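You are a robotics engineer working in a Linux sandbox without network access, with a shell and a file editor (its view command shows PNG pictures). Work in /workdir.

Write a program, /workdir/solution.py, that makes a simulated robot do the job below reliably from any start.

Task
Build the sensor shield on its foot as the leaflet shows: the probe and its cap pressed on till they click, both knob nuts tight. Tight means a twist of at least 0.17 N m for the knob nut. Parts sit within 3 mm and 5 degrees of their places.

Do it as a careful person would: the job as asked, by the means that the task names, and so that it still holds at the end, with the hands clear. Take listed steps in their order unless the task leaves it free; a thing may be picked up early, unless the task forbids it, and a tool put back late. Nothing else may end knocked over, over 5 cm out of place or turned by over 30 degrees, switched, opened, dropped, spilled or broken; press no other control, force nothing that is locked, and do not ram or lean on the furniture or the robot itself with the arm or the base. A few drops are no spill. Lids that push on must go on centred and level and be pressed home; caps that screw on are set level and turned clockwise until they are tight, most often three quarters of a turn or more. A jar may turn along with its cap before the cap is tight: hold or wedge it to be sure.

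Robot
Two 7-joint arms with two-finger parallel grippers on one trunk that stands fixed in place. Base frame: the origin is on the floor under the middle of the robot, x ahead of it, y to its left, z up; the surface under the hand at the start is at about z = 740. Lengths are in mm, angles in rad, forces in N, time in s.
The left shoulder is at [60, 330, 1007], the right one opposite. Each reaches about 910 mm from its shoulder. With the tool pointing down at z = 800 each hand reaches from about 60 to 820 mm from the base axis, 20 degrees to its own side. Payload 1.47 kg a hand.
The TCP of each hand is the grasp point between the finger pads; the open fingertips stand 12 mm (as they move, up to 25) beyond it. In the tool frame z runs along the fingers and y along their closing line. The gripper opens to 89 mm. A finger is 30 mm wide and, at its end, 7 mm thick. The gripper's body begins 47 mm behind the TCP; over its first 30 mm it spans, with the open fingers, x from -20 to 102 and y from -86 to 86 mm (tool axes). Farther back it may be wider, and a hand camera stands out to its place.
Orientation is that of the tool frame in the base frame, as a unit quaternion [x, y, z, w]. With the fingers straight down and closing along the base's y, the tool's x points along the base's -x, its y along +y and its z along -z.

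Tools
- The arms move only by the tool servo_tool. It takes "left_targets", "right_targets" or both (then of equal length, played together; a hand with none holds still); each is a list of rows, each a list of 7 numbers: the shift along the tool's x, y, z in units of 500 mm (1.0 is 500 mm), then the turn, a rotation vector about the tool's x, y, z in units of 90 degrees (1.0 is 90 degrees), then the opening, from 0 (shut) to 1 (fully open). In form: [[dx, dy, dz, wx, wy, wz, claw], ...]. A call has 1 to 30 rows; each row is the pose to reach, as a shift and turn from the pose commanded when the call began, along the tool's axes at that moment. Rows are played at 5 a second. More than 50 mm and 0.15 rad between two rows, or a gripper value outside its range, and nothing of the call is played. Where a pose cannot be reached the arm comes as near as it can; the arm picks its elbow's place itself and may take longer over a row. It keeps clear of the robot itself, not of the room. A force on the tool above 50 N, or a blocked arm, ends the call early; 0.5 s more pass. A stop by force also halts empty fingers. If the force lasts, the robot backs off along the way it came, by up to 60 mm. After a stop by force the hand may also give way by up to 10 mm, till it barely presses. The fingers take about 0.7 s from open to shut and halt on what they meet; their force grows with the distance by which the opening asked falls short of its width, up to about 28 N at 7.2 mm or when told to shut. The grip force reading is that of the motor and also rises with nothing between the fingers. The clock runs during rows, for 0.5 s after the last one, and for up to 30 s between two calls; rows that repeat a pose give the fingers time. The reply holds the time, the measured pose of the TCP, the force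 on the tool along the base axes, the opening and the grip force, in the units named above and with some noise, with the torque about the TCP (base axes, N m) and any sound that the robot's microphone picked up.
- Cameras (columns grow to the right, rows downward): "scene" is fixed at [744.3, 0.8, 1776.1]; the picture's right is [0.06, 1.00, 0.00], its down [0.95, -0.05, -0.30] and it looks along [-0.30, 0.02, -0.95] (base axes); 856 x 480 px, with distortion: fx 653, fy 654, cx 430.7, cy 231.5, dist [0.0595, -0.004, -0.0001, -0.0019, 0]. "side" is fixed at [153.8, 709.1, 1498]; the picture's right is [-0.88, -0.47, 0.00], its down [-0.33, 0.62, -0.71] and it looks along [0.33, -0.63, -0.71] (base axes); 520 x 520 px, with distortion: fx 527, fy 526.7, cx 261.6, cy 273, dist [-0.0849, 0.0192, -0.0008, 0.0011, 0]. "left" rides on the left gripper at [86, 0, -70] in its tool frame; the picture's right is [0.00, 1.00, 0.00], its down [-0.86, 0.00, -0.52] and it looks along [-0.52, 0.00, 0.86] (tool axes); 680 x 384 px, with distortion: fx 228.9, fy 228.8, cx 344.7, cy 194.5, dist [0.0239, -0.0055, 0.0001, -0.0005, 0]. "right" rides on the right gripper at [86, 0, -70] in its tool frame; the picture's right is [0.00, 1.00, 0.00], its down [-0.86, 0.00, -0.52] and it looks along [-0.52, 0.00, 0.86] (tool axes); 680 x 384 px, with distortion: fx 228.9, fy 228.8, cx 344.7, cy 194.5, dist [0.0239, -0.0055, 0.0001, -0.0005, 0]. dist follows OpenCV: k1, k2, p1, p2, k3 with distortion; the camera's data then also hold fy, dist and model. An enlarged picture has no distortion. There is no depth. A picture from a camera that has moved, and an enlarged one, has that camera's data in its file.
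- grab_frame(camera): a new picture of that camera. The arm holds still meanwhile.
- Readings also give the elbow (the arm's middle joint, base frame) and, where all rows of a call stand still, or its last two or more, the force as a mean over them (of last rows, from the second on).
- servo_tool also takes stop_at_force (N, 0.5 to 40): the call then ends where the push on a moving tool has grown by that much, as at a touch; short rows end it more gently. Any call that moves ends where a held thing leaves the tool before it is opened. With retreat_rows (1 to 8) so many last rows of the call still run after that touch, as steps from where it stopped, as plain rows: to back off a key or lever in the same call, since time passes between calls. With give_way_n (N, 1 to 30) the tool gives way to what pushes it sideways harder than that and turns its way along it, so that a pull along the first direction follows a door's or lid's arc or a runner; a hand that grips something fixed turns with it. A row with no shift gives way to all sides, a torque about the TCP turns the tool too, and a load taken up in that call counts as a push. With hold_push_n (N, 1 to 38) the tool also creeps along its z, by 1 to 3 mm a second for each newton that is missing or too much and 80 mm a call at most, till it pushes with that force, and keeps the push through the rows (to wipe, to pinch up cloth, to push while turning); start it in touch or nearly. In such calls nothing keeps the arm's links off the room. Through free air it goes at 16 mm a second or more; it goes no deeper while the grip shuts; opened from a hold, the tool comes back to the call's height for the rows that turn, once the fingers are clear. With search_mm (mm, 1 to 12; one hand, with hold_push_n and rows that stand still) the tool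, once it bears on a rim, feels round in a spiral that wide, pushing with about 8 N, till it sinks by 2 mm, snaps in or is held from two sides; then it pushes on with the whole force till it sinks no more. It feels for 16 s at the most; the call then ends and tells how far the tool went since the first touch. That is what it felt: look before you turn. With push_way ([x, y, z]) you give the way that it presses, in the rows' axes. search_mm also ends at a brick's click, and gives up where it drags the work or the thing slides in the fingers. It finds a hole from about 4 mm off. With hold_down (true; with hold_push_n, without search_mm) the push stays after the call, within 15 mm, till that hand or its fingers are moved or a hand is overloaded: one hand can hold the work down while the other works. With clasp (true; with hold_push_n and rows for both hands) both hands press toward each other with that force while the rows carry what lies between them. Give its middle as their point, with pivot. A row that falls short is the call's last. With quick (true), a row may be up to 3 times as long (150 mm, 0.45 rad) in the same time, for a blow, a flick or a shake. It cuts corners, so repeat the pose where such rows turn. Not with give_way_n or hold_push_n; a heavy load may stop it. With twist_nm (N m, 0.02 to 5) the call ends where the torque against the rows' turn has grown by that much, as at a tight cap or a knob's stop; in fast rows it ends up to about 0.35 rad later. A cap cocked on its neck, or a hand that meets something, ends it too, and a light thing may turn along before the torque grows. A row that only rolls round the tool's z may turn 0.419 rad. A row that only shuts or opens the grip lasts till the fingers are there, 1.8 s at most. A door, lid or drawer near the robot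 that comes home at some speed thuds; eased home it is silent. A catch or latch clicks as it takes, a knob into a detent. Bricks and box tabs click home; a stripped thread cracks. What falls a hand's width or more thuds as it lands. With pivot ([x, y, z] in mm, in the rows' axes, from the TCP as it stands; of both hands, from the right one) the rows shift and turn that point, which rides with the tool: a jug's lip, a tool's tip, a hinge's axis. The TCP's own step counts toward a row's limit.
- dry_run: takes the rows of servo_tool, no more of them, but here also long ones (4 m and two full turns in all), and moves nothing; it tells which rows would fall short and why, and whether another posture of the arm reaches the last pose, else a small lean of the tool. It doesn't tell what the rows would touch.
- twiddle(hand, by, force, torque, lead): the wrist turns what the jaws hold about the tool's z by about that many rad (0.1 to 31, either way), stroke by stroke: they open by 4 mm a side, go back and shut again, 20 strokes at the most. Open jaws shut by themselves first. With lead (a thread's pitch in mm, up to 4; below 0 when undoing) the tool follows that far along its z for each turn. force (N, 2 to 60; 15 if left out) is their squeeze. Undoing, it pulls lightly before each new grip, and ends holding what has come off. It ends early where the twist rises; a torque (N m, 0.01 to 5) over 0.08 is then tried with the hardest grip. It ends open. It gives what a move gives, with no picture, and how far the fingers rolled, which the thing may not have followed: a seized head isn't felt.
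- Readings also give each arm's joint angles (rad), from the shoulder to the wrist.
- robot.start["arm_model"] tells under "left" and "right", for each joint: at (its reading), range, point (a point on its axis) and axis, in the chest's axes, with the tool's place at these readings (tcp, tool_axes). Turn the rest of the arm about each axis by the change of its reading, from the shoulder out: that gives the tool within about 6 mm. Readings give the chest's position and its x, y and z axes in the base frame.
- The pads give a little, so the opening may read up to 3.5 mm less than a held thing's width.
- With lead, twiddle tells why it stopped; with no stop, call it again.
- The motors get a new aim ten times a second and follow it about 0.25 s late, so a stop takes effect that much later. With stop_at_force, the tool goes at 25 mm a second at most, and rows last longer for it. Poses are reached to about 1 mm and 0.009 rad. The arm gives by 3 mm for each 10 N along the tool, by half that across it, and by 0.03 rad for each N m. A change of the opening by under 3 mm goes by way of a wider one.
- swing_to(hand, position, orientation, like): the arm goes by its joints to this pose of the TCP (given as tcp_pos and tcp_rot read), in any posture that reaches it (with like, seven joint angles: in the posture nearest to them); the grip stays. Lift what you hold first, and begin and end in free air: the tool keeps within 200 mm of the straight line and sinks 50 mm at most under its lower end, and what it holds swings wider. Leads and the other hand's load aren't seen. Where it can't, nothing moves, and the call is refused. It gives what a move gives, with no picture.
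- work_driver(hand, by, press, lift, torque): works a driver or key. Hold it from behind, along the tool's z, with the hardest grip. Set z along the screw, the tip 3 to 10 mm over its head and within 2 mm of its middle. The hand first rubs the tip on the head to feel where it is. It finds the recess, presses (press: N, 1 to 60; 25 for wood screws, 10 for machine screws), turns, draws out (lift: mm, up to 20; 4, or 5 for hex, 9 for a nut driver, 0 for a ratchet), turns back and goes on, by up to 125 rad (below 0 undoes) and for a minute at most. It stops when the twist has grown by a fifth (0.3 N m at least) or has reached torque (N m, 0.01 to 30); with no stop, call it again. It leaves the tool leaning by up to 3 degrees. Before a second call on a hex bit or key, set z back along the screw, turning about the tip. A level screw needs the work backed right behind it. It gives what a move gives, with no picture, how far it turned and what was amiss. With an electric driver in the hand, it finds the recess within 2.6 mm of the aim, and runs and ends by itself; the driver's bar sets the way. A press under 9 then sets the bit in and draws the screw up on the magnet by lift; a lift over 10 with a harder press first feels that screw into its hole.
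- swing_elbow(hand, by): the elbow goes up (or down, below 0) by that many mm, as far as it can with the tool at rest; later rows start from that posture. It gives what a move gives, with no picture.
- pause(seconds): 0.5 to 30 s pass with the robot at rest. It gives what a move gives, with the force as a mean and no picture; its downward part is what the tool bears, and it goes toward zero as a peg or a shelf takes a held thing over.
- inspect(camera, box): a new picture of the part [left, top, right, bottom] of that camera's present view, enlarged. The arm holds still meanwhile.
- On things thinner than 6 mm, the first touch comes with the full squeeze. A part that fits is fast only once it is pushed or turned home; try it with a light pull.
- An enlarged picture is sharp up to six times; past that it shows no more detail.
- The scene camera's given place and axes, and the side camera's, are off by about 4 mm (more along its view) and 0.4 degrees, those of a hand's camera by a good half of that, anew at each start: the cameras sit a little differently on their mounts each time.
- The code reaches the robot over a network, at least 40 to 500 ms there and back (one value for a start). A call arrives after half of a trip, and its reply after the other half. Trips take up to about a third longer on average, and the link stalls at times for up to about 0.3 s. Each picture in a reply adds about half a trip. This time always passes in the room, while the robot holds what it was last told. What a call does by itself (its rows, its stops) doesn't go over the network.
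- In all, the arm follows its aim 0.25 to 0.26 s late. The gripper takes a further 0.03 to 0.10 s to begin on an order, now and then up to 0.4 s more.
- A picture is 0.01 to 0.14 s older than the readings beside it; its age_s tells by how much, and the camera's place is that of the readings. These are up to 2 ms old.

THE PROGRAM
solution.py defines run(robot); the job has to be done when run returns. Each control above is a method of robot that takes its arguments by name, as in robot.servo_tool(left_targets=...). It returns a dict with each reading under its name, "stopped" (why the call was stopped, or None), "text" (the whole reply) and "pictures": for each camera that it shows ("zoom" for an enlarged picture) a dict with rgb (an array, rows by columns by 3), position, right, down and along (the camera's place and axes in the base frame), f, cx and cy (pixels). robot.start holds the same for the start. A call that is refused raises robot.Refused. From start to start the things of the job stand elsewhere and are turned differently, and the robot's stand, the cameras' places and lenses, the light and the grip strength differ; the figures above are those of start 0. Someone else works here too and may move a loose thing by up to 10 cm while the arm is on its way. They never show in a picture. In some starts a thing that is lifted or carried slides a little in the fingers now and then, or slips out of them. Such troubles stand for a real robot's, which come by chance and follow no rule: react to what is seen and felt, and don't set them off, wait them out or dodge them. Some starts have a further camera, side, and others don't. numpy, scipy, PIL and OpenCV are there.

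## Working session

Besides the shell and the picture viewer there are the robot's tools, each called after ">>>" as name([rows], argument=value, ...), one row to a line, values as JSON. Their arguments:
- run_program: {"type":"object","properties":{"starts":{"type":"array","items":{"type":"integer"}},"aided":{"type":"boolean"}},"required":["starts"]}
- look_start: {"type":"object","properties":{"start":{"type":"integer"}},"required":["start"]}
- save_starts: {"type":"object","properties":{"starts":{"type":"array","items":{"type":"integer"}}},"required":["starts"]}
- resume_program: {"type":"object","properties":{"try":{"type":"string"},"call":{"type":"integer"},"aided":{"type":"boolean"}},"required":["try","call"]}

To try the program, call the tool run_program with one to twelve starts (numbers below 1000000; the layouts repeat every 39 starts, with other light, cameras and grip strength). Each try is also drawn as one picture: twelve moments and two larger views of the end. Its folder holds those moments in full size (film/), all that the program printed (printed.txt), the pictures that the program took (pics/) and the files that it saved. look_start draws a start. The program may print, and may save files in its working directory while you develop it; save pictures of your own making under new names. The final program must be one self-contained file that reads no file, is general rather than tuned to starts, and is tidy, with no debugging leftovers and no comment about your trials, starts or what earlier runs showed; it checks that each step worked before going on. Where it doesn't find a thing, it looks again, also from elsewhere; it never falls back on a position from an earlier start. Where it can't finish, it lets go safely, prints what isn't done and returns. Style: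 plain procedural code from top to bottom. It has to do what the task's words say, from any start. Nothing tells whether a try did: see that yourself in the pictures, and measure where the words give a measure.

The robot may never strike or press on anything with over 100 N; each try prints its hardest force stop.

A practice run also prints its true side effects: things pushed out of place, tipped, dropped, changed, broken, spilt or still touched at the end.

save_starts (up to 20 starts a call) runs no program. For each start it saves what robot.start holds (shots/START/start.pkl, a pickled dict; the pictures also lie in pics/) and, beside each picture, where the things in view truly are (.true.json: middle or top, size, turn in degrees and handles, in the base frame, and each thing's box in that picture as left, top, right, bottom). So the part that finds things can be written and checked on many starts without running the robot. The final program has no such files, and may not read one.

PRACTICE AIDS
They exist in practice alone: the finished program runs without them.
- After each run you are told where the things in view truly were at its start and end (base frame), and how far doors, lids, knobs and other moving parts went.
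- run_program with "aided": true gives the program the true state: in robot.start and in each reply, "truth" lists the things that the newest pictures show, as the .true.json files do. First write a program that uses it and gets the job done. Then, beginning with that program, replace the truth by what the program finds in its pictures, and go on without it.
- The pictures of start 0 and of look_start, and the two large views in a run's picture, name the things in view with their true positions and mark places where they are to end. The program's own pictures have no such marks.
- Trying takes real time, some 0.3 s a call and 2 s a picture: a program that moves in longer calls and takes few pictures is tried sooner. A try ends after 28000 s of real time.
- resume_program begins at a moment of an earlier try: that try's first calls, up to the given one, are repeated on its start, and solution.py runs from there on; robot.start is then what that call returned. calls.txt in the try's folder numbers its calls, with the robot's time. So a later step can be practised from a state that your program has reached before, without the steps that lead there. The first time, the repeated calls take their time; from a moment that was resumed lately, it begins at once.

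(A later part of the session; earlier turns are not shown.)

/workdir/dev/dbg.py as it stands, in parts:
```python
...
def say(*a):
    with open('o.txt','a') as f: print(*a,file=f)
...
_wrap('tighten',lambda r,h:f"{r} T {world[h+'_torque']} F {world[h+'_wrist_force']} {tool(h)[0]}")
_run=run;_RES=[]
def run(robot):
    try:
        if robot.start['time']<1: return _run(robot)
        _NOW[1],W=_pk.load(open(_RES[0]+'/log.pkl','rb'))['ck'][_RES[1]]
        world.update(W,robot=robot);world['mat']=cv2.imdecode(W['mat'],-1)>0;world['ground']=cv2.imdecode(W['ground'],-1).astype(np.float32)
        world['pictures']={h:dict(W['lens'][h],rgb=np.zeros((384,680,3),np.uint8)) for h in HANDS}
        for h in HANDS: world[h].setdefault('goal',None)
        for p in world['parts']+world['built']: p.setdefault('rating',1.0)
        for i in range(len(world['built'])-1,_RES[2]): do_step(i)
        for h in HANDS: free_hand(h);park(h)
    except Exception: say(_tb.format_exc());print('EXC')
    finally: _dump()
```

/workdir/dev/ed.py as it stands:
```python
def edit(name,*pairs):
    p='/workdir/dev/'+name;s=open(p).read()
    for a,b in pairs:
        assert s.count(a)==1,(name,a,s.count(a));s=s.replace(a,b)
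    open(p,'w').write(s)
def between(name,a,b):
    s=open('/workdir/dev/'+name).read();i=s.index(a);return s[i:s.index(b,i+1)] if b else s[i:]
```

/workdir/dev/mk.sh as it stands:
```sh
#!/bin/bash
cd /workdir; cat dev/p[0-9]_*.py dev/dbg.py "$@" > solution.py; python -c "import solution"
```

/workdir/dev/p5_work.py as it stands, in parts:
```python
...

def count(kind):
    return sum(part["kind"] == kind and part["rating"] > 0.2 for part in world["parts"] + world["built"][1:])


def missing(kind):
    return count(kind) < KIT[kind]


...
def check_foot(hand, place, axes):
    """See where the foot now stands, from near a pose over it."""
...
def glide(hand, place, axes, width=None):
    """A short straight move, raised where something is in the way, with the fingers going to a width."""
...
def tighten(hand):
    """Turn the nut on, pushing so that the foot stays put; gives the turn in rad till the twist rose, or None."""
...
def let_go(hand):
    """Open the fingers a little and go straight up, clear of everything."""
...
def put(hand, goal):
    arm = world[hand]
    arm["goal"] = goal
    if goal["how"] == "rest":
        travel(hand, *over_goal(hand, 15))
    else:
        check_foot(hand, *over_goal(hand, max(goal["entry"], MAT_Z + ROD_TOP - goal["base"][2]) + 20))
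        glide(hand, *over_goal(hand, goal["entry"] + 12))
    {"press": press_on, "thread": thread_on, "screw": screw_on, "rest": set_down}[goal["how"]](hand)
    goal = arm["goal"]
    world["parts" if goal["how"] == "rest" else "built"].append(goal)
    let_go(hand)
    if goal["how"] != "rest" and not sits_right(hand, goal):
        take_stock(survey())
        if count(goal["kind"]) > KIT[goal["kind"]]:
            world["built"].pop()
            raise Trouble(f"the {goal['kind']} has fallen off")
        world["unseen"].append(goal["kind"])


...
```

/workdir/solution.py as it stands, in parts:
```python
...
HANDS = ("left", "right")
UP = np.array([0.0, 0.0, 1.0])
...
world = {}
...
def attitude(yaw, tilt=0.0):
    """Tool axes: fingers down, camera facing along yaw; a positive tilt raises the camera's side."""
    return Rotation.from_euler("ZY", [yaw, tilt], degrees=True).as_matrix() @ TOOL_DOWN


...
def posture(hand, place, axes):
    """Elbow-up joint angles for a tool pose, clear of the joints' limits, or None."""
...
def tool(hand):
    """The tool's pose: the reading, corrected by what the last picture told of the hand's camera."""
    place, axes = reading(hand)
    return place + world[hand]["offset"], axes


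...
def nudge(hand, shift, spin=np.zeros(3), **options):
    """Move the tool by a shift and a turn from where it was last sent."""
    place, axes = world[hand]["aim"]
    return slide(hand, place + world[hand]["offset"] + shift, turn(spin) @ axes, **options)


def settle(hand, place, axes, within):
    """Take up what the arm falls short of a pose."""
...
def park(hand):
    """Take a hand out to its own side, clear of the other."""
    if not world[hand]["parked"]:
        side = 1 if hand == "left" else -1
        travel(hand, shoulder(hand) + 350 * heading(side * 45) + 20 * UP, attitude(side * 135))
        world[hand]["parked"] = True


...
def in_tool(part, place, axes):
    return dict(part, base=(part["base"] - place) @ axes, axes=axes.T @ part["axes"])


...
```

```bash
cd /workdir; cat > /tmp/e.py <<'E'
exec(open('/workdir/dev/ed.py').read())
edit('p5_work.py',('def count(kind):','def tally(kind):'),('return count(kind)','return tally(kind)'),('if count(goal','if tally(goal'))
edit('dbg.py',('''        if robot.start['time']<1: return _run(robot)
''','''        if robot.start['time']<1:
            _run(robot)
            if _RECHECK and len(world['built'])==20: _recheck()
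            return
'''),('_run=run;_RES=[]','''def _recheck():
    nut=world['built'][-2]
    for hand in HANDS:
        for yaw in range(0,360,30):
            axes=attitude(yaw);place=nut['base']+31.5*UP
            if abs(axes[:,1]@world['built'][0]['axes'][:,0])>0.3 or any(posture(hand,place,attitude(yaw-d)) is None for d in (0,30,60)): continue
            check_foot(hand,place+60*UP,axes);nut=world['built'][-2];place=nut['base']+31.5*UP
            glide(hand,place+30*UP,axes,33);settle(hand,place+30*UP,axes,.5);nudge(hand,-30*UP,stop_at_force=5)
            world[hand]['held']=in_tool(nut,*tool(hand));say('RECHECK',tighten(hand));let_go(hand);park(hand);return
_run=run;_RES=[];_RECHECK=1'''))
E
python /tmp/e.py; dev/mk.sh; python -m pyflakes solution.py 2>/dev/null | head
```

```text
(no output)
```

>>> run_program(starts=[4,14,37,1,2,3], aided=true)

```text
start 4: the program ran to its end; ended at 1491 s after 823 calls; force stops 0; side effects: none; picture: runs/016_start4/film.png
truly, at the start (base frame, mm): shield spacer middle [341.0, 304.0, 748.0], turned 135.0 degrees; shield spacer middle [327.0, 270.0, 746.0], turned 82.0 degrees; louvre ring middle [435.0, 285.0, 763.0], turned -90.0 degrees; shield spacer middle [654.0, 68.0, 759.0], turned 137.0 degrees; shield spacer middle [501.0, -287.0, 748.0], turned -54.0 degrees; louvre ring middle [435.0, 435.0, 763.0], turned -90.0 degrees; shield spacer middle [684.0, -242.0, 748.0], turned 71.0 degrees; shield spacer middle [336.0, 102.0, 748.0], turned -51.0 degrees; louvre ring middle [585.0, 285.0, 763.0], turned -90.0 degrees; shield spacer middle [324.0, -17.0, 748.0], turned -115.0 degrees; shield spacer middle [369.0, -88.0, 759.0], turned -176.0 degrees; louvre ring middle [585.0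, 435.0, 763.0], turned -90.0 degrees; shield spacer middle [663.0, -26.0, 759.0], turned -53.0 degrees; shield spacer middle [488.0, -69.0, 759.0], turned 70.0 degrees; shield roof middle [580.0, -50.0, 764.0], turned -90.0 degrees; temperature probe middle [326.0, 412.0, 748.0], turned -89.0 degrees
truly, at the end (base frame, mm): shield spacer middle [530.0, 156.0, 830.0], turned 45.0 degrees; shield spacer middle [531.0, 83.0, 830.0], turned 42.0 degrees; louvre ring middle [530.0, 119.0, 838.0], turned -89.0 degrees; shield spacer middle [530.0, 156.0, 775.0], turned 127.0 degrees; shield spacer middle [530.0, 156.0, 849.0], turned -42.0 degrees; louvre ring middle [530.0, 119.0, 820.0], turned -89.0 degrees; shield spacer middle [531.0, 83.0, 849.0], turned -168.0 degrees; shield spacer middle [531.0, 83.0, 812.0], turned 24.0 degrees; louvre ring middle [531.0, 120.0, 802.0], turned -89.0 degrees; shield spacer middle [531.0, 83.0, 793.0], turned -51.0 degrees; shield spacer middle [531.0, 156.0, 793.0], turned -119.0 degrees; louvre ring middle [530.0, 118.0, 783.0], turned -89.0 degrees; shield spacer middle [530.0, 156.0, 812.0], turned 3.0 degrees; shield spacer middle [531.0, 82.0, 775.0], turned 102.0 degrees; shield roof middle [530.0, 120.0, 858.0], turned -90.0 degrees; temperature probe middle [531.0, 119.0, 791.0], turned 167.0 degrees
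Trying a spacer of level 4 again: swing_to was refused: it found no way there; nothing moved.
Trying a spacer of level 4 again: swing_to was refused: it found no way there; nothing moved.
The sensor shield is built.

start 14: the program ran to its end; ended at 1896 s after 925 calls; force stops 0; side effects: none; picture: runs/016_start14/film.png
truly, at the start (base frame, mm): shield spacer middle [484.0, -94.0, 759.0], turned -48.0 degrees; shield spacer middle [692.0, -148.0, 748.0], turned 16.0 degrees; louvre ring middle [435.0, 285.0, 763.0], turned -90.0 degrees; shield spacer middle [362.0, 187.0, 759.0], turned 45.0 degrees; shield spacer middle [333.0, 54.0, 748.0], turned -168.0 degrees; louvre ring middle [435.0, 435.0, 763.0], turned -90.0 degrees; shield spacer middle [678.0, -8.0, 746.0], turned -88.0 degrees; shield spacer middle [429.0, -241.0, 759.0], turned 80.0 degrees; louvre ring middle [585.0, 285.0, 763.0], turned -90.0 degrees; shield spacer middle [342.0, 132.0, 746.0], turned -93.0 degrees; shield spacer middle [339.0, -188.0, 748.0], turned 177.0 degrees; louvre ring middle [585.0, 435.0, 763.0], turned -90.0 degrees; shield spacer middle [323.0, -148.0, 746.0], turned 72.0 degrees; shield spacer middle [378.0, -300.0, 748.0], turned -90.0 degrees; shield roof middle [580.0, -50.0, 764.0], turned -90.0 degrees; temperature probe middle [325.0, 217.0, 748.0], turned -88.0 degrees
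truly, at the end (base frame, mm): shield spacer middle [532.0, 159.0, 793.0], turned -14.0 degrees; shield spacer middle [534.0, 85.0, 775.0], turned 93.0 degrees; louvre ring middle [533.0, 121.0, 783.0], turned -89.0 degrees; shield spacer middle [532.0, 158.0, 775.0], turned -3.0 degrees; shield spacer middle [533.0, 85.0, 812.0], turned -117.0 degrees; louvre ring middle [533.0, 121.0, 820.0], turned -89.0 degrees; shield spacer middle [533.0, 85.0, 849.0], turned 109.0 degrees; shield spacer middle [533.0, 85.0, 793.0], turned 129.0 degrees; louvre ring middle [532.0, 122.0, 802.0], turned -89.0 degrees; shield spacer middle [532.0, 159.0, 849.0], turned 22.0 degrees; shield spacer middle [533.0, 85.0, 830.0], turned -94.0 degrees; louvre ring middle [532.0, 122.0, 838.0], turned -89.0 degrees; shield spacer middle [532.0, 159.0, 830.0], turned -159.0 degrees; shield roof middle [532.0, 122.0, 858.0], turned -90.0 degrees; temperature probe middle [533.0, 122.0, 791.0], turned 23.0 degrees; probe cap middle [533.0, 122.0, 808.0], turned 179.0 degrees
Trying the probe again: swing_to was refused: it found no way there; nothing moved.
Trying a spacer of level 2 again: the spacer is not between the fingers.
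Trying a spacer of level 5 again: swing_to was refused: it found no way there; nothing moved.
Trying a spacer of level 5 again: the spacer is not between the fingers.
Trying a spacer of level 5 again: the spacer is not between the fingers.
Trying a spacer of level 5 again: the spacer is not between the fingers.
Trying a spacer of level 5 again: the spacer is not between the fingers.
Trying a spacer of level 5 again: the spacer is not between the fingers.
Trying a spacer of level 5 again: the spacer is not between the fingers.
Trying a spacer of level 5 again: the spacer is not between the fingers.
Trying a knob nut again: the nut has shifted too far in the fingers.
Trying a knob nut again: the nut has shifted too far in the fingers.
The sensor shield is built.

start 37: the program ran to its end; ended at 307 s after 141 calls; force stops 0; side effects: none; picture: runs/016_start37/film.png
truly, at the start (base frame, mm): shield spacer middle [759.0, 117.0, 759.0], turned 35.0 degrees; shield spacer middle [725.0, -218.0, 759.0], turned 51.0 degrees; louvre ring middle [535.0, 335.0, 763.0], turned -90.0 degrees; shield spacer middle [504.0, 228.0, 759.0], turned -14.0 degrees; shield spacer middle [711.0, 252.0, 759.0], turned 97.0 degrees; louvre ring middle [535.0, 485.0, 763.0], turned -90.0 degrees; shield spacer middle [589.0, -239.0, 748.0], turned -55.0 degrees; shield spacer middle [439.0, -155.0, 748.0], turned 124.0 degrees; louvre ring middle [685.0, 335.0, 763.0], turned -90.0 degrees; shield spacer middle [590.0, 57.0, 759.0], turned -97.0 degrees; shield spacer middle [538.0, 137.0, 759.0], turned -152.0 degrees; louvre ring middle [685.0, 485.0, 763.0], turned -90.0 degrees; shield spacer middle [533.0, 56.0, 759.0], turned -19.0 degrees; shield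 spacer middle [439.0, 69.0, 748.0], turned 157.0 degrees; shield roof middle [680.0, 0.0, 764.0], turned -90.0 degrees; temperature probe middle [531.0, 14.0, 775.0], turned -123.0 degrees
truly, at the end (base frame, mm): shield spacer middle [759.0, 117.0, 759.0], turned 35.0 degrees; shield spacer middle [725.0, -218.0, 759.0], turned 51.0 degrees; louvre ring middle [535.0, 335.0, 763.0], turned -90.0 degrees; shield spacer middle [504.0, 228.0, 759.0], turned -14.0 degrees; shield spacer middle [711.0, 252.0, 759.0], turned 97.0 degrees; louvre ring middle [535.0, 485.0, 763.0], turned -90.0 degrees; shield spacer middle [589.0, -239.0, 748.0], turned -55.0 degrees; shield spacer middle [439.0, -155.0, 748.0], turned 124.0 degrees; louvre ring middle [685.0, 335.0, 763.0], turned -90.0 degrees; shield spacer middle [590.0, 57.0, 759.0], turned -97.0 degrees; shield spacer middle [538.0, 137.0, 759.0], turned -152.0 degrees; louvre ring middle [685.0, 485.0, 763.0], turned -90.0 degrees; shield spacer middle [533.0, 56.0, 759.0], turned -19.0 degrees; shield spacer middle [439.0, 69.0, 748.0], turned 157.0 degrees; shield roof middle [680.0, 0.0, 764.0], turned -90.0 degrees; temperature probe middle [499.0, 94.0, 775.0], turned -85.0 degrees
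Trying the cap again: the cap does not click home.
Stopped: the left hand did not get to [497.  98. 804.].
Not done: the cap, a spacer of level 1, a spacer of level 1, ring 1, a spacer of level 2, a spacer of level 2, ring 2, a spacer of level 3, a spacer of level 3, ring 3, a spacer of level 4, a spacer of level 4, ring 4, a spacer of level 5, a spacer of level 5, the roof, a knob nut, a knob nut.

start 1: the program ran to its end; ended at 73 s after 29 calls; force stops 0; side effects: none; picture: runs/016_start1/film.png
truly, at the start (base frame, mm): shield spacer middle [372.0, -155.0, 748.0], turned -57.0 degrees; shield spacer middle [391.0, 291.0, 746.0], turned -97.0 degrees; louvre ring middle [485.0, 285.0, 763.0], turned -90.0 degrees; shield spacer middle [577.0, 29.0, 759.0], turned 83.0 degrees; shield spacer middle [711.0, -77.0, 759.0], turned -3.0 degrees; louvre ring middle [485.0, 435.0, 763.0], turned -90.0 degrees; shield spacer middle [551.0, -23.0, 759.0], turned -161.0 degrees; shield spacer middle [417.0, -291.0, 748.0], turned -88.0 degrees; louvre ring middle [635.0, 285.0, 763.0], turned -90.0 degrees; shield spacer middle [386.0, -78.0, 746.0], turned -84.0 degrees; shield spacer middle [732.0, -222.0, 748.0], turned -58.0 degrees; louvre ring middle [635.0, 435.0, 763.0], turned -90.0 degrees; shield spacer middle [504.0, -302.0, 746.0], turned 1.0 degrees; shield spacer middle [380.0, -45.0, 748.0], turned 8.0 degrees; shield roof middle [630.0, -50.0, 764.0], turned -90.0 degrees; temperature probe middle [679.0, 80.0, 775.0], turned -169.0 degrees
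truly, at the end (base frame, mm): shield spacer middle [372.0, -155.0, 748.0], turned -57.0 degrees; shield spacer middle [391.0, 291.0, 746.0], turned -97.0 degrees; louvre ring middle [485.0, 285.0, 763.0], turned -90.0 degrees; shield spacer middle [577.0, 29.0, 759.0], turned 83.0 degrees; shield spacer middle [711.0, -77.0, 759.0], turned -3.0 degrees; louvre ring middle [485.0, 435.0, 763.0], turned -90.0 degrees; shield spacer middle [551.0, -23.0, 759.0], turned -161.0 degrees; shield spacer middle [417.0, -291.0, 748.0], turned -88.0 degrees; louvre ring middle [635.0, 285.0, 763.0], turned -90.0 degrees; shield spacer middle [386.0, -78.0, 746.0], turned -84.0 degrees; shield spacer middle [732.0, -222.0, 748.0], turned -58.0 degrees; louvre ring middle [635.0, 435.0, 763.0], turned -90.0 degrees; shield spacer middle [504.0, -302.0, 746.0], turned 1.0 degrees; shield spacer middle [380.0, -45.0, 748.0], turned 8.0 degrees; shield roof middle [630.0, -50.0, 764.0], turned -90.0 degrees; temperature probe middle [679.0, 80.0, 775.0], turned -169.0 degrees
Stopped: the left camera cannot make out the rods.
Not done: the probe, the cap, a spacer of level 1, a spacer of level 1, ring 1, a spacer of level 2, a spacer of level 2, ring 2, a spacer of level 3, a spacer of level 3, ring 3, a spacer of level 4, a spacer of level 4, ring 4, a spacer of level 5, a spacer of level 5, the roof, a knob nut, a knob nut.

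start 2: the program ran to its end; ended at 395 s after 161 calls; force stops 0; side effects: none; picture: runs/016_start2/film.png
truly, at the start (base frame, mm): shield spacer middle [547.0, -68.0, 759.0], turned 39.0 degrees; shield spacer middle [746.0, -262.0, 746.0], turned 84.0 degrees; louvre ring middle [493.0, 177.0, 763.0], turned 77.0 degrees; shield spacer middle [391.0, -100.0, 746.0], turned 90.0 degrees; shield spacer middle [415.0, -179.0, 759.0], turned 130.0 degrees; louvre ring middle [485.0, 335.0, 763.0], turned -90.0 degrees; shield spacer middle [417.0, -399.0, 748.0], turned 156.0 degrees; shield spacer middle [509.0, -62.0, 759.0], turned 15.0 degrees; louvre ring middle [635.0, 185.0, 763.0], turned -90.0 degrees; shield spacer middle [389.0, -234.0, 748.0], turned 50.0 degrees; shield spacer middle [734.0, -287.0, 748.0], turned -46.0 degrees; louvre ring middle [635.0, 335.0, 763.0], turned -90.0 degrees; shield spacer middle [481.0, -238.0, 759.0], turned 93.0 degrees; shield spacer middle [385.0, -148.0, 748.0], turned -15.0 degrees; shield roof middle [630.0, -150.0, 764.0], turned -90.0 degrees; temperature probe middle [391.0, 272.0, 764.0], turned -169.0 degrees
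truly, at the end (base frame, mm): shield spacer middle [547.0, -68.0, 759.0], turned 39.0 degrees; shield spacer middle [746.0, -262.0, 746.0], turned 84.0 degrees; louvre ring middle [493.0, 177.0, 763.0], turned 77.0 degrees; shield spacer middle [391.0, -100.0, 746.0], turned 90.0 degrees; shield spacer middle [415.0, -179.0, 759.0], turned 130.0 degrees; louvre ring middle [485.0, 335.0, 763.0], turned -90.0 degrees; shield spacer middle [417.0, -399.0, 748.0], turned 156.0 degrees; shield spacer middle [509.0, -62.0, 759.0], turned 15.0 degrees; louvre ring middle [635.0, 185.0, 763.0], turned -90.0 degrees; shield spacer middle [389.0, -234.0, 748.0], turned 50.0 degrees; shield spacer middle [734.0, -287.0, 748.0], turned -46.0 degrees; louvre ring middle [635.0, 335.0, 763.0], turned -90.0 degrees; shield spacer middle [481.0, -238.0, 759.0], turned 93.0 degrees; shield spacer middle [385.0, -148.0, 748.0], turned -15.0 degrees; shield roof middle [630.0, -150.0, 764.0], turned -90.0 degrees; temperature probe middle [539.0, 16.0, 776.0], turned -86.0 degrees
Trying the cap again: the cap has shifted too far in the fingers.
Stopped: no cap is found that a hand can take.
Not done: the cap, a spacer of level 1, a spacer of level 1, ring 1, a spacer of level 2, a spacer of level 2, ring 2, a spacer of level 3, a spacer of level 3, ring 3, a spacer of level 4, a spacer of level 4, ring 4, a spacer of level 5, a spacer of level 5, the roof, a knob nut, a knob nut.

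start 3: the program ran to its end; ended at 1475 s after 888 calls; force stops 0; side effects: none; picture: runs/016_start3/film.png
truly, at the start (base frame, mm): shield spacer middle [358.0, 181.0, 759.0], turned 174.0 degrees; shield spacer middle [369.0, -15.0, 759.0], turned 180.0 degrees; louvre ring middle [440.0, 253.0, 763.0], turned -178.0 degrees; shield spacer middle [682.0, -181.0, 748.0], turned -85.0 degrees; shield spacer middle [327.0, -164.0, 748.0], turned -95.0 degrees; louvre ring middle [435.0, 435.0, 763.0], turned -90.0 degrees; shield spacer middle [415.0, -273.0, 759.0], turned 18.0 degrees; shield spacer middle [393.0, -94.0, 759.0], turned -98.0 degrees; louvre ring middle [604.0, 260.0, 763.0], turned 80.0 degrees; shield spacer middle [541.0, -269.0, 759.0], turned 127.0 degrees; shield spacer middle [339.0, -46.0, 748.0], turned 65.0 degrees; louvre ring middle [585.0, 435.0, 763.0], turned -90.0 degrees; shield spacer middle [588.0, -252.0, 759.0], turned 172.0 degrees; shield spacer middle [333.0, -109.0, 748.0], turned -64.0 degrees; shield roof middle [580.0, -50.0, 764.0], turned -90.0 degrees; temperature probe middle [332.0, 340.0, 764.0], turned 25.0 degrees
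truly, at the end (base frame, mm): shield spacer middle [530.0, 157.0, 793.0], turned -154.0 degrees; shield spacer middle [530.0, 157.0, 775.0], turned -139.0 degrees; louvre ring middle [530.0, 120.0, 820.0], turned 89.0 degrees; shield spacer middle [530.0, 85.0, 830.0], turned -86.0 degrees; shield spacer middle [530.0, 84.0, 775.0], turned -32.0 degrees; louvre ring middle [529.0, 122.0, 838.0], turned -90.0 degrees; shield spacer middle [530.0, 158.0, 849.0], turned -98.0 degrees; louvre ring middle [529.0, 120.0, 783.0], turned 90.0 degrees; shield spacer middle [530.0, 84.0, 812.0], turned 120.0 degrees; shield spacer middle [529.0, 85.0, 849.0], turned 156.0 degrees; louvre ring middle [529.0, 121.0, 802.0], turned -90.0 degrees; shield spacer middle [530.0, 158.0, 830.0], turned 153.0 degrees; shield spacer middle [530.0, 158.0, 812.0], turned 19.0 degrees; shield roof middle [529.0, 121.0, 858.0], turned -90.0 degrees; temperature probe middle [530.0, 121.0, 791.0], turned 54.0 degrees; probe cap middle [530.0, 121.0, 808.0], turned 62.0 degrees
Trying a spacer of level 1 again: the spacer is not between the fingers.
Trying a knob nut again: the nut has shifted too far in the fingers.
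The sensor shield is built.
```

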